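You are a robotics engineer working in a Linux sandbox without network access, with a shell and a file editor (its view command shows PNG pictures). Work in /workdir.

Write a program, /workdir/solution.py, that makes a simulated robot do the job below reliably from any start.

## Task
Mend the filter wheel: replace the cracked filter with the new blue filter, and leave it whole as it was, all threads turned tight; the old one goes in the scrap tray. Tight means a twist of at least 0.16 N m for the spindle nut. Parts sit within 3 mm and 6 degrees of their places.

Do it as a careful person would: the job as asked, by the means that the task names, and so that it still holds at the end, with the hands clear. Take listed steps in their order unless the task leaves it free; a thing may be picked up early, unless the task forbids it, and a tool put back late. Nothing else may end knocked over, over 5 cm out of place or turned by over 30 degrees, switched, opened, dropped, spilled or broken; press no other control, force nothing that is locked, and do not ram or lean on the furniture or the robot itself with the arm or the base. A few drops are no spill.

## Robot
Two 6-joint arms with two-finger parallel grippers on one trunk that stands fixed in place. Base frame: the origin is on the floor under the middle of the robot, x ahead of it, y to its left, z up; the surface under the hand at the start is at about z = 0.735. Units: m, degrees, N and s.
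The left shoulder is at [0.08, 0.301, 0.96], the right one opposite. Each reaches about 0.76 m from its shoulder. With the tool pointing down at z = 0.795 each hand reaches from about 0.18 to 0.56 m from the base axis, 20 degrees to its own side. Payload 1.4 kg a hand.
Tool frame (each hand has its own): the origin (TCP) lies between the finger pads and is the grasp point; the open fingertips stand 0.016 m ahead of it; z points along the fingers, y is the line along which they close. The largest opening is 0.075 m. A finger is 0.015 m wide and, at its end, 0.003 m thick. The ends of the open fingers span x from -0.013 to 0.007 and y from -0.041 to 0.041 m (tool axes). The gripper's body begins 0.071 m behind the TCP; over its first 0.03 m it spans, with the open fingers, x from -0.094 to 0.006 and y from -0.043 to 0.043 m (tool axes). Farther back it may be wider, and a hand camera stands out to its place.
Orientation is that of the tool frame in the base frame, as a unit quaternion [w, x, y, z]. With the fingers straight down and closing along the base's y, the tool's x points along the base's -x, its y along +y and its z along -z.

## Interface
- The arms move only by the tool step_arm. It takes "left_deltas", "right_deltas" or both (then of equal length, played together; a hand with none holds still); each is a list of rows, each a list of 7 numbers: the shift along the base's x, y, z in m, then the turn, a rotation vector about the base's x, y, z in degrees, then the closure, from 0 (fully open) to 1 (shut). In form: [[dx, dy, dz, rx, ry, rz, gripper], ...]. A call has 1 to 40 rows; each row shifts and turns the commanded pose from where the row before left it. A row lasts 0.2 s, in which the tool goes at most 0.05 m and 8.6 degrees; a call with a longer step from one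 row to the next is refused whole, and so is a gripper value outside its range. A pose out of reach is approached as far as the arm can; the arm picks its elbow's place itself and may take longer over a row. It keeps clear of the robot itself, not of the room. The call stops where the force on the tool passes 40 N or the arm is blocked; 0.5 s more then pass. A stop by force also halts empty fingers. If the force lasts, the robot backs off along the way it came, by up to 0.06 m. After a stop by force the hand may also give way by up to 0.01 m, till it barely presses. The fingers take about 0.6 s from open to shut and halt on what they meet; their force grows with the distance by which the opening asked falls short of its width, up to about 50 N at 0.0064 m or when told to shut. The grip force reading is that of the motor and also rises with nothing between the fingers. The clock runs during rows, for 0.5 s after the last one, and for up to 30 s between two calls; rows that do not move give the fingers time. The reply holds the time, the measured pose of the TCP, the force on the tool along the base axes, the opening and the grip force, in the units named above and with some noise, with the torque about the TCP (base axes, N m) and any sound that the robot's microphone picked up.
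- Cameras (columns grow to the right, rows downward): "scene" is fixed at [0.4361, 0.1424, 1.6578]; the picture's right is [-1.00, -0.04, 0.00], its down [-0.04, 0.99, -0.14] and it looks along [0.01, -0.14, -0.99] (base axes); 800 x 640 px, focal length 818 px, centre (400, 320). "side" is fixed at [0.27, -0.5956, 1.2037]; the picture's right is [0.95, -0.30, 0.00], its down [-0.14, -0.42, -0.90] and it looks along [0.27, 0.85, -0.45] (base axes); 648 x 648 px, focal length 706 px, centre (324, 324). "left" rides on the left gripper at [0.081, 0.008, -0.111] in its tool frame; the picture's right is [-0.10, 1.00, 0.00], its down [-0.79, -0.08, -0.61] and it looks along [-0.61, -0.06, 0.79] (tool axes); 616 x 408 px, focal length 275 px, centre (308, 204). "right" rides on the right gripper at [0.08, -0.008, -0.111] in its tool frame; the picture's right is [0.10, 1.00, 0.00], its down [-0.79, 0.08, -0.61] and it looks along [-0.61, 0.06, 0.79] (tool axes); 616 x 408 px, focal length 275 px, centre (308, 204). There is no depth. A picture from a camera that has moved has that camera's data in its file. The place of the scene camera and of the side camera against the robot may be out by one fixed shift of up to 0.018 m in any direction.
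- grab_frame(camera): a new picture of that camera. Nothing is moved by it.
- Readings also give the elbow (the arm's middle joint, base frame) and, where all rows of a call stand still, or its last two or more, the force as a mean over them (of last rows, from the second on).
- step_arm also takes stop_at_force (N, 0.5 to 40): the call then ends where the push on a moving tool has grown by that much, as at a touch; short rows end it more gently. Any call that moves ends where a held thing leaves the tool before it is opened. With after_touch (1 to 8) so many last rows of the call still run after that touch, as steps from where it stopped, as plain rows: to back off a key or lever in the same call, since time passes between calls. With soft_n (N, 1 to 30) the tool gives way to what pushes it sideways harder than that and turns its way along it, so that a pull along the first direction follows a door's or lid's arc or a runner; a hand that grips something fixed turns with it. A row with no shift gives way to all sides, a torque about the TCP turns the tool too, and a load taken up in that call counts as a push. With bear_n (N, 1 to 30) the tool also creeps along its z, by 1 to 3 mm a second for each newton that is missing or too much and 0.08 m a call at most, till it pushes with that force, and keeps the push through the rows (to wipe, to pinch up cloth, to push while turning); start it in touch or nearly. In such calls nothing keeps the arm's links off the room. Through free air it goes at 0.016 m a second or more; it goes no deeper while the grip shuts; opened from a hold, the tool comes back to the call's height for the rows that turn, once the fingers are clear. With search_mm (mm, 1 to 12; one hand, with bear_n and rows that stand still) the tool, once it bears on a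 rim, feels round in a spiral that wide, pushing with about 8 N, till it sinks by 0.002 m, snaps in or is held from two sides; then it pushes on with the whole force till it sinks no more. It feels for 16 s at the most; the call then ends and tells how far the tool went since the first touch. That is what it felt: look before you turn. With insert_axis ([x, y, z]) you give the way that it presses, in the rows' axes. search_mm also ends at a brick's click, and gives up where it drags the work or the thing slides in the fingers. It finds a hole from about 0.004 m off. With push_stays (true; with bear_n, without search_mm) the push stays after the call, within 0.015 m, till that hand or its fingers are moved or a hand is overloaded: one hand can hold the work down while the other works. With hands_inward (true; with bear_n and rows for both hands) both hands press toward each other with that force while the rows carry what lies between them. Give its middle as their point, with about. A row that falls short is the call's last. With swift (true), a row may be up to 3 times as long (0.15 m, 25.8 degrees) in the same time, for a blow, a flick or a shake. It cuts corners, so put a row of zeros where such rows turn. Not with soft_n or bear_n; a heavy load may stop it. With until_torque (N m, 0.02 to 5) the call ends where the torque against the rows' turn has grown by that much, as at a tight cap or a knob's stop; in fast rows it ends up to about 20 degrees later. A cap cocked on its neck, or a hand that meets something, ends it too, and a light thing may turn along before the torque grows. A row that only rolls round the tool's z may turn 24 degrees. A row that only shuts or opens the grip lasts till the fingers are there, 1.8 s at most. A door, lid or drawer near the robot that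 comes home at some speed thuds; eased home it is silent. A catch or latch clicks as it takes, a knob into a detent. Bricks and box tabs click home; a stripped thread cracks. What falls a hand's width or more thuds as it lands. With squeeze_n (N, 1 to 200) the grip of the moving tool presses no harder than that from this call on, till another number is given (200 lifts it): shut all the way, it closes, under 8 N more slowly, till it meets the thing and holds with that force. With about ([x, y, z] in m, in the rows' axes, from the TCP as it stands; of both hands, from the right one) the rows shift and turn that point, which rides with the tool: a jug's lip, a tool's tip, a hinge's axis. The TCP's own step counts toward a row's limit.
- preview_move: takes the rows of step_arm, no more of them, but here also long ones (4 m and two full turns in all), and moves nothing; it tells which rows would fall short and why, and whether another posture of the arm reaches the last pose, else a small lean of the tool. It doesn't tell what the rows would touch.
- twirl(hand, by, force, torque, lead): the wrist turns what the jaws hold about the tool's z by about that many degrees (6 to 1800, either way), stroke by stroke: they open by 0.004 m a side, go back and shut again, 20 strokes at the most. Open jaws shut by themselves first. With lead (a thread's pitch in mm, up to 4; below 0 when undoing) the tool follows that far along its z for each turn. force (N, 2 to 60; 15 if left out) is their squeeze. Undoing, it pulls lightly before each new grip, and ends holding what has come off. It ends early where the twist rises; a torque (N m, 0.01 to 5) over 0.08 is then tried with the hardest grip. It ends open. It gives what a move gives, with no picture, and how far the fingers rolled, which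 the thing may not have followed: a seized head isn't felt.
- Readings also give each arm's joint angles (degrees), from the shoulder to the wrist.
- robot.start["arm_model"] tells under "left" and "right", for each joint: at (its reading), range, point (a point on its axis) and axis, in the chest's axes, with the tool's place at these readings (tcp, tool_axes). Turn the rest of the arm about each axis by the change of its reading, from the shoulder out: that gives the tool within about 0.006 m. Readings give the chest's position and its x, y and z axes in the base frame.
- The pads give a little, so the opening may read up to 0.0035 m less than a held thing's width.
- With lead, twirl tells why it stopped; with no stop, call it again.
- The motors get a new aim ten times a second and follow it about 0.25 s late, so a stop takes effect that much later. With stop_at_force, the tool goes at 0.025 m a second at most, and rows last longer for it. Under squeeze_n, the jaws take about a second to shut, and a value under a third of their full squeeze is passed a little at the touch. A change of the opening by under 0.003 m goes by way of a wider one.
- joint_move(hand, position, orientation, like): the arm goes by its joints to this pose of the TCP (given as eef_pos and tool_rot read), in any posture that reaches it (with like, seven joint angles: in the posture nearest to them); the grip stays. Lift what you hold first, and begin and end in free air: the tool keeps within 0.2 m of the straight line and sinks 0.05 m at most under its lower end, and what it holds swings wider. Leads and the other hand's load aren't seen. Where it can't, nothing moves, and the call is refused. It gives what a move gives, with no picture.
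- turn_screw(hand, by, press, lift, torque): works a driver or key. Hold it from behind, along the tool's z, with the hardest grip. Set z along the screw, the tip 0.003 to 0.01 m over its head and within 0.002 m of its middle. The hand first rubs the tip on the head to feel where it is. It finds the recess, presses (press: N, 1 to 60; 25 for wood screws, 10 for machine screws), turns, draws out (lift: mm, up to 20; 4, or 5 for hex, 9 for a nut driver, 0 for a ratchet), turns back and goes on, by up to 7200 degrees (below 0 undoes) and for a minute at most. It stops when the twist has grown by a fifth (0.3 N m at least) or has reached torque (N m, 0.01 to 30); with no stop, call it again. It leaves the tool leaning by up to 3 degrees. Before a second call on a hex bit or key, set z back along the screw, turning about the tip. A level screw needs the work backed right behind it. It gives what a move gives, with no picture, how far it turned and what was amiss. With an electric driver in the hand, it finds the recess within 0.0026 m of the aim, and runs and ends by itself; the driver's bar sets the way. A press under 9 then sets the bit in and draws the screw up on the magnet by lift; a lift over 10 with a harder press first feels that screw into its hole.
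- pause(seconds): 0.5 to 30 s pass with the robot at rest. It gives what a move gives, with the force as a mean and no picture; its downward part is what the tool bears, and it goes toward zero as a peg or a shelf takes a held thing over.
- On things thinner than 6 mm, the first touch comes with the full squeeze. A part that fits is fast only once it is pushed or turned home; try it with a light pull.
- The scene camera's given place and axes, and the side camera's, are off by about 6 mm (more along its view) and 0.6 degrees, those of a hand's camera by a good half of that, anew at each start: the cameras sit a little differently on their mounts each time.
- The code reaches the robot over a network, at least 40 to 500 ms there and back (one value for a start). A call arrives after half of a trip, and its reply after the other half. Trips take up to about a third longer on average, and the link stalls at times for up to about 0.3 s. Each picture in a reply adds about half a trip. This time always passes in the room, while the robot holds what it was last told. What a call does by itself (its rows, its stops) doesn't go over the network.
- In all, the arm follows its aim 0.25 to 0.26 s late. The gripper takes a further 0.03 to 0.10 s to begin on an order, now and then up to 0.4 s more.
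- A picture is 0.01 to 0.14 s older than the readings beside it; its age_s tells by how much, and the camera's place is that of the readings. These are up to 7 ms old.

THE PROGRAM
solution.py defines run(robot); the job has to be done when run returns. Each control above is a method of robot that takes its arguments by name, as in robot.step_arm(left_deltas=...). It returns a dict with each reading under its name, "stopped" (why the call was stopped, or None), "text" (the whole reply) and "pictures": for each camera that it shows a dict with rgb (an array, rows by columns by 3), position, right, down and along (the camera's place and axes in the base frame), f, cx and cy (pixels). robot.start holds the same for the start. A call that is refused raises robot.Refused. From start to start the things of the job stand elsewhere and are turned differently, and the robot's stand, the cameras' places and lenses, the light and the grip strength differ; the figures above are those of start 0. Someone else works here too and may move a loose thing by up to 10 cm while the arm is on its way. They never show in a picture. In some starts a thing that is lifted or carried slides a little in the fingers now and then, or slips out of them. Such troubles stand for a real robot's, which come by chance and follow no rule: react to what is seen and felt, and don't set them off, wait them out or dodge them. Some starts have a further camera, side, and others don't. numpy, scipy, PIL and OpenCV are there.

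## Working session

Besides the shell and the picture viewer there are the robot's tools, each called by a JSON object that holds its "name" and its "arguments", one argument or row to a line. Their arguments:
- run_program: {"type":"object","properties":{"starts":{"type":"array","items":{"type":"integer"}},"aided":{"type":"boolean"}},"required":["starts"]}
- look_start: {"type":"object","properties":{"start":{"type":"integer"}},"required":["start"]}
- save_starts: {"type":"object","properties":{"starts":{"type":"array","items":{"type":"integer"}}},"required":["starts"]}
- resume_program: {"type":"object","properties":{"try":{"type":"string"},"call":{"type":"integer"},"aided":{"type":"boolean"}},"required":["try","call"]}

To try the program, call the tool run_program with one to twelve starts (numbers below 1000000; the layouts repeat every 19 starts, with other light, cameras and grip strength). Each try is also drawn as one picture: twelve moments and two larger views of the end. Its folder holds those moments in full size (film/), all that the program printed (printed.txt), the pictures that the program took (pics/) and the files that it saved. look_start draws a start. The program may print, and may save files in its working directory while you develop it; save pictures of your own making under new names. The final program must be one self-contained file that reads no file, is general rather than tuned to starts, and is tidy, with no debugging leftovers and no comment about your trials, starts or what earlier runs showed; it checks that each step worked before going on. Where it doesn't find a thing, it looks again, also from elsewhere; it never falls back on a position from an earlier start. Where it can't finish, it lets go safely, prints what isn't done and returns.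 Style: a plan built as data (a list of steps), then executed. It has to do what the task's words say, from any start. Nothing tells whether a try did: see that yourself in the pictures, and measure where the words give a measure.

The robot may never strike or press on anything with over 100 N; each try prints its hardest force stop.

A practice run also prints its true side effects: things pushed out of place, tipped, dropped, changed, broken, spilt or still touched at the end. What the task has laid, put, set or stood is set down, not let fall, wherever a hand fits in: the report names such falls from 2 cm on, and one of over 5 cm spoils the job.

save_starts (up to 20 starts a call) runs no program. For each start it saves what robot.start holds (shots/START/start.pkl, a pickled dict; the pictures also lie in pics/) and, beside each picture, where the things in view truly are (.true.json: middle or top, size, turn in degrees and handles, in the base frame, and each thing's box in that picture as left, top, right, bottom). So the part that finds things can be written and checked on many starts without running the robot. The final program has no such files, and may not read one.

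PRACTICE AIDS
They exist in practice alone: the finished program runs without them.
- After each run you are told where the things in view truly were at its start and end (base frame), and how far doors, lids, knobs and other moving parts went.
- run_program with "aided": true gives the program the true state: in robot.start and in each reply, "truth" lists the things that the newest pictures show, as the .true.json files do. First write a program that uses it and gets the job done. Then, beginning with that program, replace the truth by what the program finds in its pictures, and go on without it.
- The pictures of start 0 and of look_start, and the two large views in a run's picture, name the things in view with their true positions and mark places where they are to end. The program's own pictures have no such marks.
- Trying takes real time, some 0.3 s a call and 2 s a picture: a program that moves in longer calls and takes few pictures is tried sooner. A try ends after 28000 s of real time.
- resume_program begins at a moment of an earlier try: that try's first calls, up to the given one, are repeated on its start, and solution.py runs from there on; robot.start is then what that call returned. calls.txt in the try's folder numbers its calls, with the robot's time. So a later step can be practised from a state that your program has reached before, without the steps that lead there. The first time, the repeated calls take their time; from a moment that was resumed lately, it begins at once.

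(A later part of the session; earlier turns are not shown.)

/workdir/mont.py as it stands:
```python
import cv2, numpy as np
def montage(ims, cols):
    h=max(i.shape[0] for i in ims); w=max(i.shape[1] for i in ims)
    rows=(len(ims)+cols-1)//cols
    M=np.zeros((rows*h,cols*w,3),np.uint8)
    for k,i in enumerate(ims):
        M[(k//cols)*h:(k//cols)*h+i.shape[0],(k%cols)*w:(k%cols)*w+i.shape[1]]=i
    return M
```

{"name": "run_program", "arguments": {
  "starts": [95,96,97,98,99,102,104,105,108,109,113,100],
  "aided": true
}}

```text
start 95: the program ran to its end; ended at 1041 s after 839 calls; force stops 0; side effects: none; picture: runs/027_start95/film.png
truly, at the start (base frame, m): filter module middle [0.49, 0.202, 0.786], turned -94.0 degrees; blue filter middle [0.583, 0.046, 0.744], turned -150.0 degrees; baffle ring middle [0.445, 0.205, 0.786], turned -94.0 degrees; teal filter middle [0.465, 0.165, 0.776], turned -94.0 degrees; baffle ring middle [0.465, 0.165, 0.786], turned -94.0 degrees; green filter middle [0.51, 0.162, 0.776], turned -94.0 degrees; baffle ring middle [0.509, 0.162, 0.786], turned -94.0 degrees; yellow filter middle [0.535, 0.199, 0.776], turned -94.0 degrees; baffle ring middle [0.535, 0.199, 0.786], turned -94.0 degrees; red filter middle [0.515, 0.24, 0.776], turned -94.0 degrees; baffle ring middle [0.515, 0.24, 0.786], turned -94.0 degrees; purple filter middle [0.47, 0.242, 0.776], turned -94.0 degrees; baffle ring middle [0.47, 0.242, 0.786], turned -94.0 degrees; wheel cover middle [0.49, 0.202, 0.801], turned -94.0 degrees; belt pulley middle [0.49, 0.202, 0.818], turned -94.0 degrees; spindle nut middle [0.49, 0.202, 0.834], turned -94.0 degrees
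truly, at the end (base frame, m): filter module middle [0.49, 0.202, 0.786], turned -94.0 degrees; blue filter middle [0.444, 0.205, 0.776], turned -149.0 degrees; baffle ring middle [0.445, 0.205, 0.786], turned -93.0 degrees; teal filter middle [0.465, 0.165, 0.776], turned -94.0 degrees; baffle ring middle [0.465, 0.165, 0.786], turned -94.0 degrees; green filter middle [0.509, 0.162, 0.776], turned -94.0 degrees; baffle ring middle [0.509, 0.162, 0.786], turned -94.0 degrees; yellow filter middle [0.534, 0.199, 0.776], turned -94.0 degrees; baffle ring middle [0.534, 0.199, 0.786], turned -94.0 degrees; red filter middle [0.514, 0.24, 0.776], turned -94.0 degrees; baffle ring middle [0.514, 0.239, 0.786], turned -93.0 degrees; purple filter middle [0.47, 0.243, 0.776], turned -94.0 degrees; baffle ring middle [0.47, 0.243, 0.786], turned -93.0 degrees; wheel cover middle [0.49, 0.203, 0.801], turned -94.0 degrees; belt pulley middle [0.489, 0.202, 0.818], turned -94.0 degrees; spindle nut middle [0.49, 0.202, 0.834], turned 49.0 degrees
fit wheel cover: the wheel cover has moved
breakaway [-0.29 -0.27 -0.3  -0.3  -0.32 -0.25 -0.25 -0.18 -0.23 -0.18 -0.15 -0.14 -0.12 -0.04]
Done t=1040 calls=839 pics=198

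start 96: the program ran to its end; ended at 1274 s after 1035 calls; force stops 0; side effects: none; picture: runs/027_start96/film.png
truly, at the start (base frame, m): filter module middle [0.514, 0.092, 0.786], turned -55.0 degrees; blue filter middle [0.579, -0.062, 0.744], turned -6.0 degrees; baffle ring middle [0.477, 0.066, 0.786], turned -55.0 degrees; teal filter middle [0.518, 0.047, 0.776], turned -55.0 degrees; baffle ring middle [0.518, 0.047, 0.786], turned -55.0 degrees; green filter middle [0.555, 0.072, 0.776], turned -55.0 degrees; baffle ring middle [0.555, 0.072, 0.786], turned -55.0 degrees; yellow filter middle [0.551, 0.117, 0.776], turned -55.0 degrees; baffle ring middle [0.551, 0.117, 0.786], turned -55.0 degrees; red filter middle [0.51, 0.136, 0.776], turned -55.0 degrees; baffle ring middle [0.51, 0.136, 0.786], turned -55.0 degrees; purple filter middle [0.473, 0.111, 0.776], turned -55.0 degrees; baffle ring middle [0.473, 0.111, 0.786], turned -55.0 degrees; wheel cover middle [0.514, 0.092, 0.801], turned -55.0 degrees; belt pulley middle [0.514, 0.092, 0.818], turned -55.0 degrees; spindle nut middle [0.514, 0.092, 0.834], turned -55.0 degrees
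truly, at the end (base frame, m): filter module middle [0.514, 0.092, 0.786], turned -55.0 degrees; blue filter middle [0.477, 0.066, 0.776], turned -5.0 degrees; baffle ring middle [0.477, 0.066, 0.786], turned -65.0 degrees; teal filter middle [0.518, 0.047, 0.776], turned -55.0 degrees; baffle ring middle [0.518, 0.047, 0.786], turned -55.0 degrees; green filter middle [0.555, 0.072, 0.776], turned -55.0 degrees; baffle ring middle [0.554, 0.073, 0.786], turned -55.0 degrees; yellow filter middle [0.551, 0.117, 0.776], turned -55.0 degrees; baffle ring middle [0.551, 0.117, 0.786], turned -55.0 degrees; red filter middle [0.51, 0.136, 0.776], turned -55.0 degrees; baffle ring middle [0.51, 0.136, 0.786], turned -55.0 degrees; purple filter middle [0.473, 0.111, 0.776], turned -55.0 degrees; baffle ring middle [0.474, 0.111, 0.786], turned -55.0 degrees; wheel cover middle [0.514, 0.091, 0.801], turned -55.0 degrees; belt pulley middle [0.514, 0.091, 0.818], turned -55.0 degrees; spindle nut middle [0.514, 0.092, 0.834], turned 83.0 degrees
fit new filter: the new filter does not go onto its seat
breakaway [-0.25 -0.25 -0.28 -0.23 -0.27 -0.25 -0.26 -0.28 -0.18 -0.15 -0.13 -0.17 -0.11 -0.11]
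Done t=1274 calls=1035 pics=257

start 97: the program ran to its end; ended at 1037 s after 842 calls; force stops 0; side effects: none; picture: runs/027_start97/film.png
truly, at the start (base frame, m): filter module middle [0.512, 0.176, 0.786], turned -125.0 degrees; blue filter middle [0.564, -0.073, 0.744], turned 121.0 degrees; baffle ring middle [0.476, 0.202, 0.786], turned -125.0 degrees; teal filter middle [0.472, 0.157, 0.776], turned -125.0 degrees; baffle ring middle [0.472, 0.157, 0.786], turned -125.0 degrees; green filter middle [0.509, 0.132, 0.776], turned -125.0 degrees; baffle ring middle [0.509, 0.132, 0.786], turned -125.0 degrees; yellow filter middle [0.549, 0.151, 0.776], turned -125.0 degrees; baffle ring middle [0.549, 0.151, 0.786], turned -125.0 degrees; red filter middle [0.553, 0.195, 0.776], turned -125.0 degrees; baffle ring middle [0.553, 0.195, 0.786], turned -125.0 degrees; purple filter middle [0.516, 0.221, 0.776], turned -125.0 degrees; baffle ring middle [0.516, 0.221, 0.786], turned -125.0 degrees; wheel cover middle [0.512, 0.176, 0.801], turned -125.0 degrees; belt pulley middle [0.512, 0.176, 0.818], turned -125.0 degrees; spindle nut middle [0.512, 0.176, 0.834], turned -125.0 degrees
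truly, at the end (base frame, m): filter module middle [0.512, 0.176, 0.786], turned -125.0 degrees; blue filter middle [0.475, 0.202, 0.776], turned 121.0 degrees; baffle ring middle [0.475, 0.202, 0.786], turned -125.0 degrees; teal filter middle [0.472, 0.157, 0.776], turned -125.0 degrees; baffle ring middle [0.472, 0.157, 0.786], turned -125.0 degrees; green filter middle [0.509, 0.132, 0.776], turned -125.0 degrees; baffle ring middle [0.508, 0.132, 0.786], turned -125.0 degrees; yellow filter middle [0.549, 0.151, 0.776], turned -125.0 degrees; baffle ring middle [0.549, 0.151, 0.786], turned -125.0 degrees; red filter middle [0.553, 0.195, 0.776], turned -125.0 degrees; baffle ring middle [0.553, 0.195, 0.786], turned -125.0 degrees; purple filter middle [0.516, 0.221, 0.776], turned -125.0 degrees; baffle ring middle [0.516, 0.221, 0.786], turned -125.0 degrees; wheel cover middle [0.512, 0.176, 0.801], turned -125.0 degrees; belt pulley middle [0.512, 0.176, 0.818], turned -125.0 degrees; spindle nut middle [0.512, 0.176, 0.834], turned -92.0 degrees
set aside belt pulley: something is in the way under the belt pulley
breakaway [-0.22 -0.26 -0.23 -0.29 -0.31 -0.24 -0.23 -0.18 -0.16 -0.14 -0.17 -0.09 -0.1  -0.08]
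Done t=1037 calls=842 pics=200

start 98: the program ran to its end; ended at 1086 s after 924 calls; force stops 0; side effects: none; picture: runs/027_start98/film.png
truly, at the start (base frame, m): filter module middle [0.531, 0.198, 0.786], turned -142.0 degrees; blue filter middle [0.496, -0.033, 0.744], turned -43.0 degrees; baffle ring middle [0.503, 0.233, 0.786], turned -142.0 degrees; teal filter middle [0.486, 0.191, 0.776], turned -142.0 degrees; baffle ring middle [0.486, 0.191, 0.786], turned -142.0 degrees; green filter middle [0.514, 0.156, 0.776], turned -142.0 degrees; baffle ring middle [0.514, 0.156, 0.786], turned -142.0 degrees; yellow filter middle [0.559, 0.162, 0.776], turned -142.0 degrees; baffle ring middle [0.559, 0.162, 0.786], turned -142.0 degrees; red filter middle [0.575, 0.204, 0.776], turned -142.0 degrees; baffle ring middle [0.575, 0.204, 0.786], turned -142.0 degrees; purple filter middle [0.548, 0.239, 0.776], turned -142.0 degrees; baffle ring middle [0.548, 0.239, 0.786], turned -142.0 degrees; wheel cover middle [0.531, 0.198, 0.801], turned -142.0 degrees; belt pulley middle [0.531, 0.198, 0.818], turned -142.0 degrees; spindle nut middle [0.531, 0.198, 0.834], turned -142.0 degrees
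truly, at the end (base frame, m): filter module middle [0.531, 0.197, 0.786], turned -142.0 degrees; blue filter middle [0.503, 0.232, 0.776], turned -44.0 degrees; baffle ring middle [0.503, 0.232, 0.786], turned -142.0 degrees; teal filter middle [0.486, 0.191, 0.776], turned -142.0 degrees; baffle ring middle [0.487, 0.191, 0.786], turned -142.0 degrees; green filter middle [0.514, 0.156, 0.776], turned -142.0 degrees; baffle ring middle [0.514, 0.156, 0.786], turned -142.0 degrees; yellow filter middle [0.559, 0.162, 0.776], turned -142.0 degrees; baffle ring middle [0.559, 0.162, 0.786], turned -142.0 degrees; red filter middle [0.575, 0.204, 0.776], turned -142.0 degrees; baffle ring middle [0.575, 0.204, 0.786], turned -142.0 degrees; purple filter middle [0.547, 0.239, 0.776], turned -142.0 degrees; baffle ring middle [0.547, 0.239, 0.786], turned -142.0 degrees; wheel cover middle [0.531, 0.197, 0.801], turned -141.0 degrees; belt pulley middle [0.531, 0.197, 0.818], turned -140.0 degrees; spindle nut middle [0.531, 0.197, 0.834], turned -4.0 degrees
breakaway [-0.17 -0.27 -0.36 -0.36 -0.32 -0.24 -0.28 -0.21 -0.15 -0.19 -0.11 -0.13 -0.1  -0.09]
Done t=1086 calls=924 pics=219

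start 99: the program ran to its end; ended at 1161 s after 911 calls; force stops 0; side effects: none; picture: runs/027_start99/film.png
truly, at the start (base frame, m): filter module middle [0.539, 0.208, 0.786], turned -97.0 degrees; blue filter middle [0.534, 0.041, 0.744], turned 63.0 degrees; baffle ring middle [0.494, 0.214, 0.786], turned -97.0 degrees; teal filter middle [0.511, 0.172, 0.776], turned -97.0 degrees; baffle ring middle [0.511, 0.172, 0.786], turned -97.0 degrees; green filter middle [0.556, 0.167, 0.776], turned -97.0 degrees; baffle ring middle [0.556, 0.167, 0.786], turned -97.0 degrees; yellow filter middle [0.583, 0.202, 0.776], turned -97.0 degrees; baffle ring middle [0.583, 0.202, 0.786], turned -97.0 degrees; red filter middle [0.566, 0.244, 0.776], turned -97.0 degrees; baffle ring middle [0.566, 0.244, 0.786], turned -97.0 degrees; purple filter middle [0.521, 0.25, 0.776], turned -97.0 degrees; baffle ring middle [0.521, 0.249, 0.786], turned -97.0 degrees; wheel cover middle [0.539, 0.208, 0.801], turned -97.0 degrees; belt pulley middle [0.539, 0.208, 0.818], turned -97.0 degrees; spindle nut middle [0.539, 0.208, 0.834], turned -97.0 degrees
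truly, at the end (base frame, m): filter module middle [0.538, 0.208, 0.786], turned -97.0 degrees; blue filter middle [0.494, 0.213, 0.776], turned 63.0 degrees; baffle ring middle [0.494, 0.213, 0.786], turned -97.0 degrees; teal filter middle [0.511, 0.172, 0.776], turned -97.0 degrees; baffle ring middle [0.511, 0.173, 0.786], turned -97.0 degrees; green filter middle [0.556, 0.167, 0.776], turned -97.0 degrees; baffle ring middle [0.556, 0.167, 0.786], turned -97.0 degrees; yellow filter middle [0.583, 0.202, 0.776], turned -97.0 degrees; baffle ring middle [0.583, 0.202, 0.786], turned -97.0 degrees; red filter middle [0.566, 0.244, 0.776], turned -97.0 degrees; baffle ring middle [0.565, 0.244, 0.786], turned -97.0 degrees; purple filter middle [0.521, 0.249, 0.776], turned -97.0 degrees; baffle ring middle [0.521, 0.249, 0.786], turned -97.0 degrees; wheel cover middle [0.539, 0.208, 0.801], turned -97.0 degrees; belt pulley middle [0.538, 0.208, 0.818], turned -96.0 degrees; spindle nut middle [0.538, 0.208, 0.834], turned 34.0 degrees
breakaway [-0.25 -0.33 -0.34 -0.29 -0.3  -0.21 -0.21 -0.21 -0.2  -0.16 -0.17 -0.18 -0.05 -0.08]
Done t=1160 calls=911 pics=222

start 102: the program ran to its end; ended at 1047 s after 782 calls; force stops 0; side effects: none; picture: runs/027_start102/film.png
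truly, at the start (base frame, m): filter module middle [0.528, 0.209, 0.786], turned -24.0 degrees; blue filter middle [0.381, 0.11, 0.744], turned 146.0 degrees; baffle ring middle [0.51, 0.167, 0.786], turned -24.0 degrees; teal filter middle [0.555, 0.172, 0.776], turned -24.0 degrees; baffle ring middle [0.555, 0.172, 0.786], turned -24.0 degrees; green filter middle [0.573, 0.213, 0.776], turned -24.0 degrees; baffle ring middle [0.573, 0.213, 0.786], turned -24.0 degrees; yellow filter middle [0.547, 0.25, 0.776], turned -24.0 degrees; baffle ring middle [0.547, 0.25, 0.786], turned -24.0 degrees; red filter middle [0.502, 0.245, 0.776], turned -24.0 degrees; baffle ring middle [0.502, 0.245, 0.786], turned -24.0 degrees; purple filter middle [0.484, 0.204, 0.776], turned -24.0 degrees; baffle ring middle [0.484, 0.204, 0.786], turned -24.0 degrees; wheel cover middle [0.528, 0.209, 0.801], turned -24.0 degrees; belt pulley middle [0.528, 0.209, 0.818], turned -24.0 degrees; spindle nut middle [0.528, 0.209, 0.834], turned -24.0 degrees
truly, at the end (base frame, m): filter module middle [0.528, 0.208, 0.786], turned -24.0 degrees; blue filter middle [0.51, 0.167, 0.776], turned 147.0 degrees; baffle ring middle [0.51, 0.168, 0.786], turned -26.0 degrees; teal filter middle [0.555, 0.172, 0.776], turned -24.0 degrees; baffle ring middle [0.555, 0.173, 0.786], turned -24.0 degrees; green filter middle [0.573, 0.214, 0.776], turned -24.0 degrees; baffle ring middle [0.573, 0.214, 0.786], turned -24.0 degrees; yellow filter middle [0.547, 0.25, 0.776], turned -24.0 degrees; baffle ring middle [0.546, 0.249, 0.786], turned -24.0 degrees; red filter middle [0.502, 0.245, 0.776], turned -24.0 degrees; baffle ring middle [0.502, 0.245, 0.786], turned -24.0 degrees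; purple filter middle [0.484, 0.204, 0.776], turned -24.0 degrees; baffle ring middle [0.484, 0.204, 0.786], turned -24.0 degrees; wheel cover middle [0.529, 0.209, 0.801], turned -24.0 degrees; belt pulley middle [0.528, 0.208, 0.818], turned -27.0 degrees; spindle nut middle [0.528, 0.208, 0.834], turned 121.0 degrees
breakaway [-0.37 -0.39 -0.31 -0.29 -0.28 -0.27 -0.24 -0.21 -0.14 -0.06 -0.15 -0.04 -0.02 -0.07]
Done t=1047 calls=782 pics=184

start 104: the program ran to its end; ended at 1505 s after 976 calls; force stops 0; side effects: none; picture: runs/027_start104/film.png
truly, at the start (base frame, m): filter module middle [0.539, 0.185, 0.786], turned -87.0 degrees; blue filter middle [0.689, -0.205, 0.744], turned 105.0 degrees; baffle ring middle [0.494, 0.183, 0.786], turned -87.0 degrees; teal filter middle [0.519, 0.145, 0.776], turned -87.0 degrees; baffle ring middle [0.519, 0.145, 0.786], turned -87.0 degrees; green filter middle [0.564, 0.147, 0.776], turned -87.0 degrees; baffle ring middle [0.564, 0.147, 0.786], turned -87.0 degrees; yellow filter middle [0.584, 0.187, 0.776], turned -87.0 degrees; baffle ring middle [0.584, 0.187, 0.786], turned -87.0 degrees; red filter middle [0.56, 0.225, 0.776], turned -87.0 degrees; baffle ring middle [0.56, 0.225, 0.786], turned -87.0 degrees; purple filter middle [0.515, 0.223, 0.776], turned -87.0 degrees; baffle ring middle [0.515, 0.223, 0.786], turned -87.0 degrees; wheel cover middle [0.539, 0.185, 0.801], turned -87.0 degrees; belt pulley middle [0.539, 0.185, 0.818], turned -87.0 degrees; spindle nut middle [0.539, 0.185, 0.834], turned -87.0 degrees
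truly, at the end (base frame, m): filter module middle [0.539, 0.185, 0.786], turned -87.0 degrees; blue filter middle [0.495, 0.183, 0.776], turned 104.0 degrees; baffle ring middle [0.495, 0.182, 0.786], turned -86.0 degrees; teal filter middle [0.519, 0.145, 0.776], turned -87.0 degrees; baffle ring middle [0.52, 0.145, 0.786], turned -87.0 degrees; green filter middle [0.564, 0.147, 0.776], turned -87.0 degrees; baffle ring middle [0.564, 0.148, 0.786], turned -87.0 degrees; yellow filter middle [0.584, 0.188, 0.776], turned -87.0 degrees; baffle ring middle [0.584, 0.187, 0.786], turned -87.0 degrees; red filter middle [0.56, 0.225, 0.776], turned -87.0 degrees; baffle ring middle [0.56, 0.225, 0.786], turned -87.0 degrees; purple filter middle [0.515, 0.223, 0.776], turned -87.0 degrees; baffle ring middle [0.515, 0.222, 0.786], turned -87.0 degrees; wheel cover middle [0.54, 0.185, 0.801], turned -86.0 degrees; belt pulley middle [0.539, 0.185, 0.818], turned -76.0 degrees; spindle nut middle [0.539, 0.185, 0.834], turned 19.0 degrees
breakaway [-0.3  -0.36 -0.32 -0.27 -0.26 -0.26 -0.23 -0.16 -0.17 -0.1  -0.12 -0.09 -0.05 -0.04]
Done t=1505 calls=976 pics=240

start 105: the program ran to its end; ended at 1156 s after 956 calls; force stops 0; side effects: none; picture: runs/027_start105/film.png
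truly, at the start (base frame, m): filter module middle [0.517, 0.167, 0.786], turned -118.0 degrees; blue filter middle [0.643, -0.03, 0.744], turned 171.0 degrees; baffle ring middle [0.478, 0.188, 0.786], turned -118.0 degrees; teal filter middle [0.479, 0.143, 0.776], turned -118.0 degrees; baffle ring middle [0.479, 0.143, 0.786], turned -118.0 degrees; green filter middle [0.519, 0.122, 0.776], turned -118.0 degrees; baffle ring middle [0.519, 0.122, 0.786], turned -118.0 degrees; yellow filter middle [0.557, 0.146, 0.776], turned -118.0 degrees; baffle ring middle [0.557, 0.146, 0.786], turned -118.0 degrees; red filter middle [0.555, 0.191, 0.776], turned -118.0 degrees; baffle ring middle [0.555, 0.191, 0.786], turned -118.0 degrees; purple filter middle [0.516, 0.212, 0.776], turned -118.0 degrees; baffle ring middle [0.516, 0.212, 0.786], turned -118.0 degrees; wheel cover middle [0.517, 0.167, 0.801], turned -118.0 degrees; belt pulley middle [0.517, 0.167, 0.818], turned -118.0 degrees; spindle nut middle [0.517, 0.167, 0.834], turned -118.0 degrees
truly, at the end (base frame, m): filter module middle [0.517, 0.167, 0.786], turned -118.0 degrees; blue filter middle [0.477, 0.188, 0.776], turned 174.0 degrees; baffle ring middle [0.477, 0.188, 0.786], turned -119.0 degrees; teal filter middle [0.479, 0.143, 0.776], turned -118.0 degrees; baffle ring middle [0.479, 0.142, 0.786], turned -118.0 degrees; green filter middle [0.519, 0.122, 0.776], turned -118.0 degrees; baffle ring middle [0.519, 0.122, 0.786], turned -118.0 degrees; yellow filter middle [0.557, 0.146, 0.776], turned -118.0 degrees; baffle ring middle [0.557, 0.146, 0.786], turned -118.0 degrees; red filter middle [0.555, 0.191, 0.776], turned -118.0 degrees; baffle ring middle [0.555, 0.191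, 0.786], turned -118.0 degrees; purple filter middle [0.516, 0.212, 0.776], turned -118.0 degrees; baffle ring middle [0.516, 0.211, 0.786], turned -118.0 degrees; wheel cover middle [0.518, 0.166, 0.801], turned -118.0 degrees; belt pulley middle [0.517, 0.167, 0.818], turned -100.0 degrees; spindle nut middle [0.517, 0.167, 0.834], turned 29.0 degrees
fit baffle ring: the baffle ring has moved
breakaway [-0.22 -0.34 -0.25 -0.35 -0.32 -0.23 -0.2  -0.16 -0.22 -0.16 -0.18 -0.13 -0.1  -0.05]
Done t=1156 calls=956 pics=237

start 108: the program ran to its end; ended at 1149 s after 864 calls; force stops 0; side effects: none; picture: runs/027_start108/film.png
truly, at the start (base frame, m): filter module middle [0.51, 0.287, 0.786], turned -144.0 degrees; blue filter middle [0.499, -0.011, 0.744], turned -99.0 degrees; baffle ring middle [0.483, 0.323, 0.786], turned -144.0 degrees; teal filter middle [0.465, 0.282, 0.776], turned -144.0 degrees; baffle ring middle [0.465, 0.282, 0.786], turned -144.0 degrees; green filter middle [0.492, 0.246, 0.776], turned -144.0 degrees; baffle ring middle [0.492, 0.246, 0.786], turned -144.0 degrees; yellow filter middle [0.536, 0.251, 0.776], turned -144.0 degrees; baffle ring middle [0.536, 0.251, 0.786], turned -144.0 degrees; red filter middle [0.555, 0.292, 0.776], turned -144.0 degrees; baffle ring middle [0.555, 0.292, 0.786], turned -144.0 degrees; purple filter middle [0.528, 0.328, 0.776], turned -144.0 degrees; baffle ring middle [0.528, 0.328, 0.786], turned -144.0 degrees; wheel cover middle [0.51, 0.287, 0.801], turned -144.0 degrees; belt pulley middle [0.51, 0.287, 0.818], turned -144.0 degrees; spindle nut middle [0.51, 0.287, 0.834], turned -144.0 degrees
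truly, at the end (base frame, m): filter module middle [0.51, 0.287, 0.786], turned -144.0 degrees; blue filter middle [0.483, 0.323, 0.776], turned -99.0 degrees; baffle ring middle [0.483, 0.323, 0.786], turned -143.0 degrees; teal filter middle [0.465, 0.282, 0.776], turned -144.0 degrees; baffle ring middle [0.465, 0.283, 0.786], turned -144.0 degrees; green filter middle [0.492, 0.246, 0.776], turned -144.0 degrees; baffle ring middle [0.492, 0.246, 0.786], turned -144.0 degrees; yellow filter middle [0.536, 0.251, 0.776], turned -144.0 degrees; baffle ring middle [0.536, 0.251, 0.786], turned -144.0 degrees; red filter middle [0.554, 0.292, 0.776], turned -144.0 degrees; baffle ring middle [0.554, 0.292, 0.786], turned -144.0 degrees; purple filter middle [0.528, 0.328, 0.776], turned -144.0 degrees; baffle ring middle [0.528, 0.328, 0.786], turned -144.0 degrees; wheel cover middle [0.51, 0.287, 0.801], turned -144.0 degrees; belt pulley middle [0.51, 0.287, 0.818], turned -150.0 degrees; spindle nut middle [0.51, 0.287, 0.834], turned -116.0 degrees
breakaway [-0.33 -0.29 -0.29 -0.32 -0.24 -0.25 -0.12 -0.23 -0.19 -0.15 -0.15 -0.16 -0.08 -0.06]
Done t=1149 calls=864 pics=193

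start 109: the program ran to its end; ended at 1260 s after 857 calls; force stops 0; side effects: none; picture: runs/027_start109/film.png
truly, at the start (base frame, m): filter module middle [0.434, 0.322, 0.786], turned -32.0 degrees; blue filter middle [0.52, -0.087, 0.744], turned -47.0 degrees; baffle ring middle [0.41, 0.284, 0.786], turned -32.0 degrees; teal filter middle [0.455, 0.282, 0.776], turned -32.0 degrees; baffle ring middle [0.455, 0.282, 0.786], turned -32.0 degrees; green filter middle [0.479, 0.32, 0.776], turned -32.0 degrees; baffle ring middle [0.478, 0.32, 0.786], turned -32.0 degrees; yellow filter middle [0.458, 0.36, 0.776], turned -32.0 degrees; baffle ring middle [0.458, 0.36, 0.786], turned -32.0 degrees; red filter middle [0.413, 0.362, 0.776], turned -32.0 degrees; baffle ring middle [0.413, 0.362, 0.786], turned -32.0 degrees; purple filter middle [0.389, 0.324, 0.776], turned -32.0 degrees; baffle ring middle [0.389, 0.324, 0.786], turned -32.0 degrees; wheel cover middle [0.434, 0.322, 0.801], turned -32.0 degrees; belt pulley middle [0.434, 0.322, 0.818], turned -32.0 degrees; spindle nut middle [0.434, 0.322, 0.834], turned -32.0 degrees
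truly, at the end (base frame, m): filter module middle [0.434, 0.322, 0.786], turned -32.0 degrees; blue filter middle [0.409, 0.284, 0.776], turned -18.0 degrees; baffle ring middle [0.409, 0.284, 0.786], turned -3.0 degrees; teal filter middle [0.454, 0.282, 0.776], turned -32.0 degrees; baffle ring middle [0.454, 0.282, 0.786], turned -32.0 degrees; green filter middle [0.478, 0.32, 0.776], turned -32.0 degrees; baffle ring middle [0.478, 0.32, 0.786], turned -32.0 degrees; yellow filter middle [0.457, 0.36, 0.776], turned -32.0 degrees; baffle ring middle [0.457, 0.36, 0.786], turned -32.0 degrees; red filter middle [0.412, 0.362, 0.776], turned -32.0 degrees; baffle ring middle [0.413, 0.361, 0.786], turned -32.0 degrees; purple filter middle [0.389, 0.324, 0.776], turned -32.0 degrees; baffle ring middle [0.389, 0.324, 0.786], turned -32.0 degrees; wheel cover middle [0.434, 0.322, 0.801], turned -32.0 degrees; belt pulley middle [0.434, 0.322, 0.818], turned -27.0 degrees; spindle nut middle [0.434, 0.322, 0.834], turned 102.0 degrees
breakaway [-0.23 -0.26 -0.33 -0.31 -0.28 -0.26 -0.2  -0.21 -0.23 -0.11 -0.16 -0.11 -0.07 -0.02]
Done t=1260 calls=857 pics=200

start 113: the program ran to its end; ended at 1116 s after 877 calls; force stops 0; side effects: none; picture: runs/027_start113/film.png
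truly, at the start (base frame, m): filter module middle [0.457, 0.169, 0.786], turned -85.0 degrees; blue filter middle [0.535, -0.04, 0.744], turned 107.0 degrees; baffle ring middle [0.412, 0.165, 0.786], turned -85.0 degrees; teal filter middle [0.438, 0.128, 0.776], turned -85.0 degrees; baffle ring middle [0.438, 0.128, 0.786], turned -85.0 degrees; green filter middle [0.483, 0.132, 0.776], turned -85.0 degrees; baffle ring middle [0.483, 0.132, 0.786], turned -85.0 degrees; yellow filter middle [0.502, 0.173, 0.776], turned -85.0 degrees; baffle ring middle [0.502, 0.173, 0.786], turned -85.0 degrees; red filter middle [0.476, 0.21, 0.776], turned -85.0 degrees; baffle ring middle [0.476, 0.21, 0.786], turned -85.0 degrees; purple filter middle [0.431, 0.206, 0.776], turned -85.0 degrees; baffle ring middle [0.431, 0.206, 0.786], turned -85.0 degrees; wheel cover middle [0.457, 0.169, 0.801], turned -85.0 degrees; belt pulley middle [0.457, 0.169, 0.818], turned -85.0 degrees; spindle nut middle [0.457, 0.169, 0.834], turned -85.0 degrees
truly, at the end (base frame, m): filter module middle [0.457, 0.169, 0.786], turned -85.0 degrees; blue filter middle [0.412, 0.165, 0.776], turned 107.0 degrees; baffle ring middle [0.412, 0.165, 0.786], turned -85.0 degrees; teal filter middle [0.438, 0.128, 0.776], turned -85.0 degrees; baffle ring middle [0.438, 0.128, 0.786], turned -85.0 degrees; green filter middle [0.482, 0.132, 0.776], turned -85.0 degrees; baffle ring middle [0.482, 0.132, 0.786], turned -85.0 degrees; yellow filter middle [0.502, 0.173, 0.776], turned -85.0 degrees; baffle ring middle [0.501, 0.173, 0.786], turned -85.0 degrees; red filter middle [0.476, 0.209, 0.776], turned -85.0 degrees; baffle ring middle [0.476, 0.209, 0.786], turned -85.0 degrees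; purple filter middle [0.431, 0.206, 0.776], turned -85.0 degrees; baffle ring middle [0.431, 0.206, 0.786], turned -85.0 degrees; wheel cover middle [0.457, 0.169, 0.801], turned -85.0 degrees; belt pulley middle [0.457, 0.169, 0.818], turned -85.0 degrees; spindle nut middle [0.457, 0.169, 0.834], turned 52.0 degrees
breakaway [-0.26 -0.3  -0.27 -0.29 -0.27 -0.31 -0.25 -0.23 -0.16 -0.13 -0.12 -0.11 -0.12 -0.1 ]
Done t=1116 calls=877 pics=204

start 100: the program ran to its end; ended at 74 s after 42 calls; force stops 0; side effects: none; picture: runs/027_start100/film.png
truly, at the start (base frame, m): filter module middle [0.541, 0.162, 0.786], turned -86.0 degrees; blue filter middle [0.76, 0.084, 0.744], turned 83.0 degrees; baffle ring middle [0.496, 0.159, 0.786], turned -86.0 degrees; teal filter middle [0.521, 0.121, 0.776], turned -86.0 degrees; baffle ring middle [0.521, 0.121, 0.786], turned -86.0 degrees; green filter middle [0.566, 0.124, 0.776], turned -86.0 degrees; baffle ring middle [0.566, 0.124, 0.786], turned -86.0 degrees; yellow filter middle [0.586, 0.165, 0.776], turned -86.0 degrees; baffle ring middle [0.586, 0.165, 0.786], turned -86.0 degrees; red filter middle [0.561, 0.202, 0.776], turned -86.0 degrees; baffle ring middle [0.561, 0.202, 0.786], turned -86.0 degrees; purple filter middle [0.516, 0.199, 0.776], turned -86.0 degrees; baffle ring middle [0.516, 0.199, 0.786], turned -86.0 degrees; wheel cover middle [0.541, 0.162, 0.801], turned -86.0 degrees; belt pulley middle [0.541, 0.162, 0.818], turned -86.0 degrees; spindle nut middle [0.541, 0.162, 0.834], turned -86.0 degrees
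truly, at the end (base frame, m): filter module middle [0.541, 0.162, 0.786], turned -86.0 degrees; blue filter middle [0.76, 0.084, 0.744], turned 83.0 degrees; baffle ring middle [0.496, 0.159, 0.786], turned -86.0 degrees; teal filter middle [0.521, 0.121, 0.776], turned -86.0 degrees; baffle ring middle [0.521, 0.121, 0.786], turned -86.0 degrees; green filter middle [0.566, 0.124, 0.776], turned -86.0 degrees; baffle ring middle [0.566, 0.124, 0.786], turned -86.0 degrees; yellow filter middle [0.586, 0.165, 0.776], turned -86.0 degrees; baffle ring middle [0.586, 0.165, 0.786], turned -86.0 degrees; red filter middle [0.561, 0.202, 0.776], turned -86.0 degrees; baffle ring middle [0.561, 0.202, 0.786], turned -86.0 degrees; purple filter middle [0.516, 0.199, 0.776], turned -86.0 degrees; baffle ring middle [0.516, 0.199, 0.786], turned -86.0 degrees; wheel cover middle [0.541, 0.162, 0.801], turned -86.0 degrees; belt pulley middle [0.541, 0.162, 0.818], turned -86.0 degrees; spindle nut middle [0.541, 0.162, 0.834], turned -86.0 degrees
unscrew spindle nut: the spindle nut has moved
unscrew spindle nut: the spindle nut is not where it was
unscrew spindle nut: the spindle nut has moved
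unscrew spindle nut: the spindle nut is not where it was
unscrew spindle nut: the spindle nut has moved
Not done from unscrew spindle nut
```

```bash
cd /workdir; cut -c1-220 runs/027_start100/log.txt | head -120
```

```text
STEP 0 survey scrap tray, new filter call 0 real 0s
   1 t2 l travel n9 cmd[-58.9 203.1 -13.6] got[-61.  204.3 -13.9] at[267.9 421.2 979.7] y0 l0 F[-1.4  0.2  0.6] Mz0.05 w75.0
   2 t6 r travel n16 cmd[  -1.8 -393.5  -13.4] got[  -3.3 -394.9  -11.8] at[ 268.5 -421.4  981.6] y-0 l0 F[-2.1 -0.1 -0.3] Mz-0.07 w75.0
   3 look#0 scene pictures
       module share0.87 n375 tries1 at[0.55 0.16 0.74]
   4 t9 l engage n1 cmd[ 2.1 -1.2  0.3] got[ 3.7 -1.3  0.3] at[-282.82  264.61  245.  ] y-0 l0 F[ 0.3  0.9 -0.3] Mz0.03 w75.0
   5 t10 l jaws n1 cmd[0. 0. 0.] got[ 0.1 -0.8 -0.4] at[-282.72  263.81  244.6 ] y-0 l1 F[ 0.3 -0.2  0.9] Mz-0.01 w30.2
   7 t11 l jaws n1 cmd[0. 0. 0.] got[ 0.3  0.3 -0.2] at[-282.42  264.11  244.4 ] y-0 l1 F[ 1.3  0.5 -0.5] Mz-0.04 w74.9
   9 t15 l travel n15 cmd[ 229.49 -259.43  -66.96] got[ 228.5 -259.6  -66.7] at[-53.92   4.51 177.7 ] y-17 l12 F[-7.8  2.7 -1.6] Mz-0.04 w74.9
  10 look#1 left study_module
       module share0.95 n330 tries2 d[-24.16  17.92  -6.69] turn[ 2.84  4.24 -4.64]
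  11 t17 l travel n5 cmd[-22.58 -23.32   3.88] got[-19.26 -25.78   3.32] at[-61.76 -33.03 185.55] y19 l16 F[ 4.6 -0.9  0.2] Mz-0.04 w74.9
  12 look#2 left study_module
       module share0.94 n361 tries1 d[-1.07 -1.38  0.22] turn[ 0.05  0.08 -0.06]
  13 t21 l travel n11 cmd[23.62 62.07 -7.5 ] got[19.68 65.67 -7.83] at[-41.27  34.05 177.44] y-51 l12 F[-6.9  0.7 -1.7] Mz0.07 w74.9
  14 look#3 left study_module
       module share0.96 n339 tries1 d[1.41 1.74 0.41] turn[-0.12 -0.04  0.26]
  15 t24 l travel n14 cmd[-239.74  226.49   76.29] got[-241.83  232.69   66.78] at[-284.24  264.9   243.9 ] y-0 l0 F[-0.7  0.3 -2.7] Mz0.02 w74.9
  16 look#4 scene pictures
       near share0.75 n163 d[ 0.05 -0.07 -0.18] turn[-0.05 -0.1  -0.01]
       scrap tray share0.75 n90 tries2 at[ 0.57 -0.15  0.73]
       new filter share0.74 n61 tries5 at[0.77 0.08 0.73]
STEP 1 unscrew spindle nut call 16 real 18s
  17 t26 l jaws n1 cmd[0. 0. 0.] got[0.69 0.51 0.55] at[-283.55  265.41  244.45] y-0 l0 F[-0.4 -0.4  0.4] Mz0.02 w39.8
  18 t30 l travel n16 cmd[ 280.34 -258.64  -90.04] got[ 279.23 -262.17  -81.86] at[ -4.32   3.23 162.59] y-61 l18 F[ 9.2 -2.5  1.4] Mz0.08 w39.8
  19 look#5 left close_in
       near NONE
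       module share0.94 n237 tries3 d[-25.88   4.94 -19.19] turn[ 0.87  3.69 -0.32]
       fit locate_seated share0.82 n78 d[0.43 0.12 0.4 ] turn[0.58 0.1  0.  ]
PRINT unscrew spindle nut: the spindle nut has moved
  20 t32 l jaws n1 cmd[0. 0. 0.] got[ 1.79 -0.9   1.74] at[ 12.58  -0.01 184.26] y-61 l21 F[10.1 -2.   0.7] Mz0.03 w39.8
  21 t33 l travel n3 cmd[ -8.29  -0.12 -14.9 ] got[-15.08   1.5  -20.21] at[ -2.5    1.49 164.05] y-73 l16 F[ 7.7 -2.3 -0.2] Mz0.00 w39.8
  22 look#6 left close_in
       near share1.00 n69 d[ 0.58 -1.71 -1.59] turn[-0.18  1.14 -0.04]
       fit locate_seated share0.87 n83 d[ 2.31 -0.01  0.8 ] turn[ 0.76  1.5  -0.  ]
  23 t35 l close_in n3 cmd[ -6.43   1.78 -20.91] got[ 12.09  -2.53 -15.7 ] at[  9.32  -0.35 149.62] y-76 l17 F[-8.   2.7 -0.8] Mz0.10 w39.8
  24 look#7 left close_in
       near NONE
       module NOT FOUND [0.1, 0.16, 0.14, 0.17, 0.2, 0.13, 0.19, 0.18]
       fit locate_seated share0.21 n20 d[-0.09 -0.24  0.39] turn[ 0.78 -0.1   0.  ]
  25 look#8 left close_in
       near NONE
       module NOT FOUND [0.12, 0.29, 0.32, 0.3, 0.1, 0.13, 0.15, 0.18]
       fit locate_seated share0.23 n22 d[-0.71 -0.04  1.96] turn[-0.57 -0.76  0.  ]
PRINT unscrew spindle nut: the spindle nut is not where it was
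  26 t42 l jaws n1 cmd[0. 0. 0.] got[-4.    1.75 -2.06] at[  5.32   1.4  147.56] y-76 l16 F[-2.6  1.1 -0.6] Mz0.01 w47.9
  27 t43 l recover n3 cmd[ 4.99 -1.56 10.34] got[ 1.56 -0.71 11.9 ] at[  6.88   0.69 159.46] y-76 l17 F[-0.7  0.5  0.6] Mz0.01 w47.9
  28 t47 l travel n16 cmd[-264.37  256.52  146.39] got[-264.41  258.46   84.02] at[-257.53  259.16  243.47] y0 l1 F[ 0.5 -1.3 -1.7] Mz0.04 w47.9
  29 look#9 scene pictures
       near NONE
       module share0.92 n397 tries2 d[26.02 -5.02 -0.09] turn[0.04 0.07 0.39]
       fit locate_seated share0.82 n79 d[-0.27  0.2  -4.62] turn[-0.23 -0.39  0.  ]
       fit locate_seated share0.82 n79 d[-0.14  0.05 -0.98] turn[-0.13 -0.33  0.  ]
       fit locate_seated share0.33 n32 d[-0.45 -0.55  2.73] turn[ 1.21 -0.39  0.  ]
       fit locate_seated share0.27 n26 d[-0.87 -0.68 -0.38] turn[ 1.18 -0.51  0.03]
  30 t49 l jaws n1 cmd[0. 0. 0.] got[ 0.1   0.   -0.09] at[-283.45  264.18  243.38] y0 l1 F[-0.1  0.6  1.1] Mz0.02 w39.9
  31 t53 l travel n16 cmd[ 286.26 -261.65 -146.91] got[ 276.1  -260.39  -78.92] at[ -7.35   3.79 164.46] y-61 l21 F[1.1 0.3 0.5] Mz0.04 w39.9
  32 look#10 left close_in
       near NONE
       module share0.96 n222 tries2 d[-34.91   7.96   1.85] turn[ 0.03 -0.08 -0.66]
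       fit locate_seated share0.85 n81 d[-0.   -0.03 -1.13] turn[ 0.59  0.13 -0.  ]
PRINT unscrew spindle nut: the spindle nut has moved
  33 t54 l jaws n1 cmd[0. 0. 0.] got[-3.65  0.65 -2.32] at[ 24.27  -3.47 160.19] y-61 l20 F[ 3.8 -0.9 -1.3] Mz0.04 w39.9
  34 t55 l travel n3 cmd[-10.15   0.28  11.38] got[ 8.76 -1.96  9.23] at[ 33.03  -5.43 169.42] y-61 l22 F[-1.6  0.1  1.5] Mz0.06 w39.9 | left hand out of reach, approached as far as the arm can: row 1 (row 1: joint 4 at 
  35 look#11 left close_in
       near NONE
       module NOT FOUND [0.09, 0.9, 0.9, 0.35, 0.32, 0.25, 0.28, 0.25]
       fit locate_seated share0.08 n8 d[-0.2   0.13 -1.38] turn[ 0.27  0.18 -0.  ]
  36 look#12 left close_in
       near NONE
       module NOT FOUND [0.14, 0.27, 0.25, 0.26, 0.24, 0.3, 0.26, 0.27]
       fit locate_seated share0.16 n15 d[-1.04 -0.22  0.85] turn[ 0.34 -0.39 -0.01]
PRINT unscrew spindle nut: the spindle nut is not where it was
  37 t64 l travel n16 cmd[-283.53  258.17  145.34] got[-278.83  259.88   67.59] at[-245.8   254.45  237.01] y1 l1 F[-1.5 -0.9 -3.5] Mz0.02 w39.9
  38 look#13 scene pictures
       near NONE
       module share0.92 n398 tries2 d[34.81 -7.88  0.16] turn[0.01 0.03 0.65]
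       fit locate_seated share0.83 n80 d[-0.27  0.19 -4.67] turn[-0.24 -0.36  0.  ]
       fit locate_seated share0.83 n80 d[-0.14  0.04 -1.04] turn[-0.15 -0.3   0.  ]
       fit locate_seated share0.33 n32 d[-0.41 -0.5   2.77] turn[ 1.1  -0.34  0.  ]
       fit locate_seated share0.28 n27 d[-0.77 -0.6  -0.33] turn[ 1.12 -0.53  0.02]
  39 t66 l jaws n1 cmd[0. 0. 0.] got[0.87 0.51 0.86] at[-279.74  262.84  237.87] y1 l1 F[-1.1 -1.3 -2.7] Mz0.04 w39.9
  40 t70 l travel n16 cmd[ 283.8  -258.02 -142.45] got[ 273.29 -259.94  -74.25] at[ -6.45   2.9  163.62] y-61 l21 F[-3.5  1.2 -0.8] Mz0.06 w39.9
  41 look#14 left close_in
       near NONE
       module share0.97 n218 tries2 d[-36.32   7.75  -2.57] turn[ 0.23  0.66 -0.72]
       fit locate_seated share0.85 n81 d[ 0.17 -0.01 -1.06] turn[ 0.57  0.14 -0.  ]
PRINT unscrew spindle nut: the spindle nut has moved
  42 t74 l travel n16 cmd[-277.48  256.91  148.73] got[-266.81  258.1    78.74] at[-238.4   253.75  245.1 ] y-0 l1 F[-0.3  0.3 -1.4] Mz0.01 w39.9
PRINT Not done from unscrew spindle nut
```

```bash
cd /workdir; cat show.py; python3 show.py 027_start100
```

```text
import sys,pickle,glob,cv2,numpy as np
from mont import *
# usage: show.py run idx,idx,.. x0 y0 x1 y1 zoom cols
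run=sorted(glob.glob('runs/*'))[-1] if sys.argv[1]=='last' else sorted(glob.glob('runs/'+sys.argv[1]+'*'))[0]
S=pickle.load(open(run+'/shots.pkl','rb'))
if len(sys.argv)==2: print(' '.join(f"{i}:{s['tag']}" for i,s in enumerate(S)));sys.exit()
idx=[int(i) for i in sys.argv[2].split(',')]
x0,y0,x1,y1,z,cols=map(float,sys.argv[3:9]) if len(sys.argv)>3 else (158,0,458,280,2,3)
ims=[]
for k in idx:
    s=S[k];i=s['rgb'] if isinstance(s['rgb'],np.ndarray) else cv2.imdecode(np.frombuffer(s['rgb'],np.uint8),1)
    i=i[int(y0):int(y1),int(x0):int(x1),::-1];i=(255*(i/255.)**0.75).astype(np.uint8)
    i=cv2.resize(i,None,fx=z,fy=z,interpolation=cv2.INTER_CUBIC)
    for col,P in zip([(0,255,0),(0,255,255),(255,0,255)],s.get('marks',[])):
        for u in P: cv2.circle(i,tuple(np.round((u-[x0,y0]+.5)*z-.5).astype(int).tolist()),1,col,-1)
    cv2.putText(i,f"{k}:{s['tag']}",(4,18),0,.6,(0,255,255),2);ims.append(i)
cv2.imwrite('v/a.png',montage(ims,int(cols)))
0:s:pictures 1:l:study_module 2:l:study_module 3:l:study_module 4:s:pictures 5:l:close_in 6:l:close_in 7:l:close_in 8:l:close_in 9:s:pictures 10:l:close_in 11:l:close_in 12:l:close_in 13:s:pictures 14:l:close_in
```

```bash
cd /workdir; ls runs/027_start100 runs/027_start100/pics | head -40; head -30 runs/027_start100/calls.txt | cut -c1-300; python3 show.py 027_start100 3,5,6,7,10,11 0 0 616 408 1 3; grep -h "out of reach" runs/027_start100/log.txt | cut -c150-500
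```

```text
runs/027_start100:
calls.txt
film
film.png
log.txt
pics
printed.txt
shots.pkl
solution.py
state_0.pkl
state_1.pkl

runs/027_start100/pics:
000_left.json
000_left.png
000_right.json
000_right.png
000_scene.json
000_scene.png
000_side.json
000_side.png
004_scene.json
004_scene.png
007_left.json
007_left.png
009_left.json
009_left.png
012_left.json
012_left.png
014_left.json
014_left.png
017_left.json
017_left.png
019_scene.json
019_scene.png
023_left.json
023_left.png
026_left.json
026_left.png
028_left.json
1 2.4 s step_arm
2 6.3 s step_arm
3 6.5 s grab_frame
4 8.8 s step_arm
5 10.0 s step_arm
6 10.2 s grab_frame
7 11.3 s step_arm
8 11.5 s grab_frame
9 15.3 s step_arm
10 15.5 s grab_frame
11 17.4 s step_arm
12 17.6 s grab_frame
13 20.6 s step_arm
14 20.8 s grab_frame
15 24.4 s step_arm
16 24.6 s grab_frame
17 26.4 s step_arm
18 30.3 s step_arm
19 30.5 s grab_frame
20 31.7 s step_arm
21 32.9 s step_arm
22 33.1 s grab_frame
23 34.6 s step_arm
24 34.8 s grab_frame
25 37.9 s grab_frame
26 41.9 s step_arm
27 43.2 s step_arm
28 47.1 s step_arm
29 47.3 s grab_frame
30 48.8 s step_arm
t of reach, approached as far as the arm can: row 1 (row 1: joint 4 at its end (1 is at the shoulder); short by 0.004 m and 6.0 degrees)
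```

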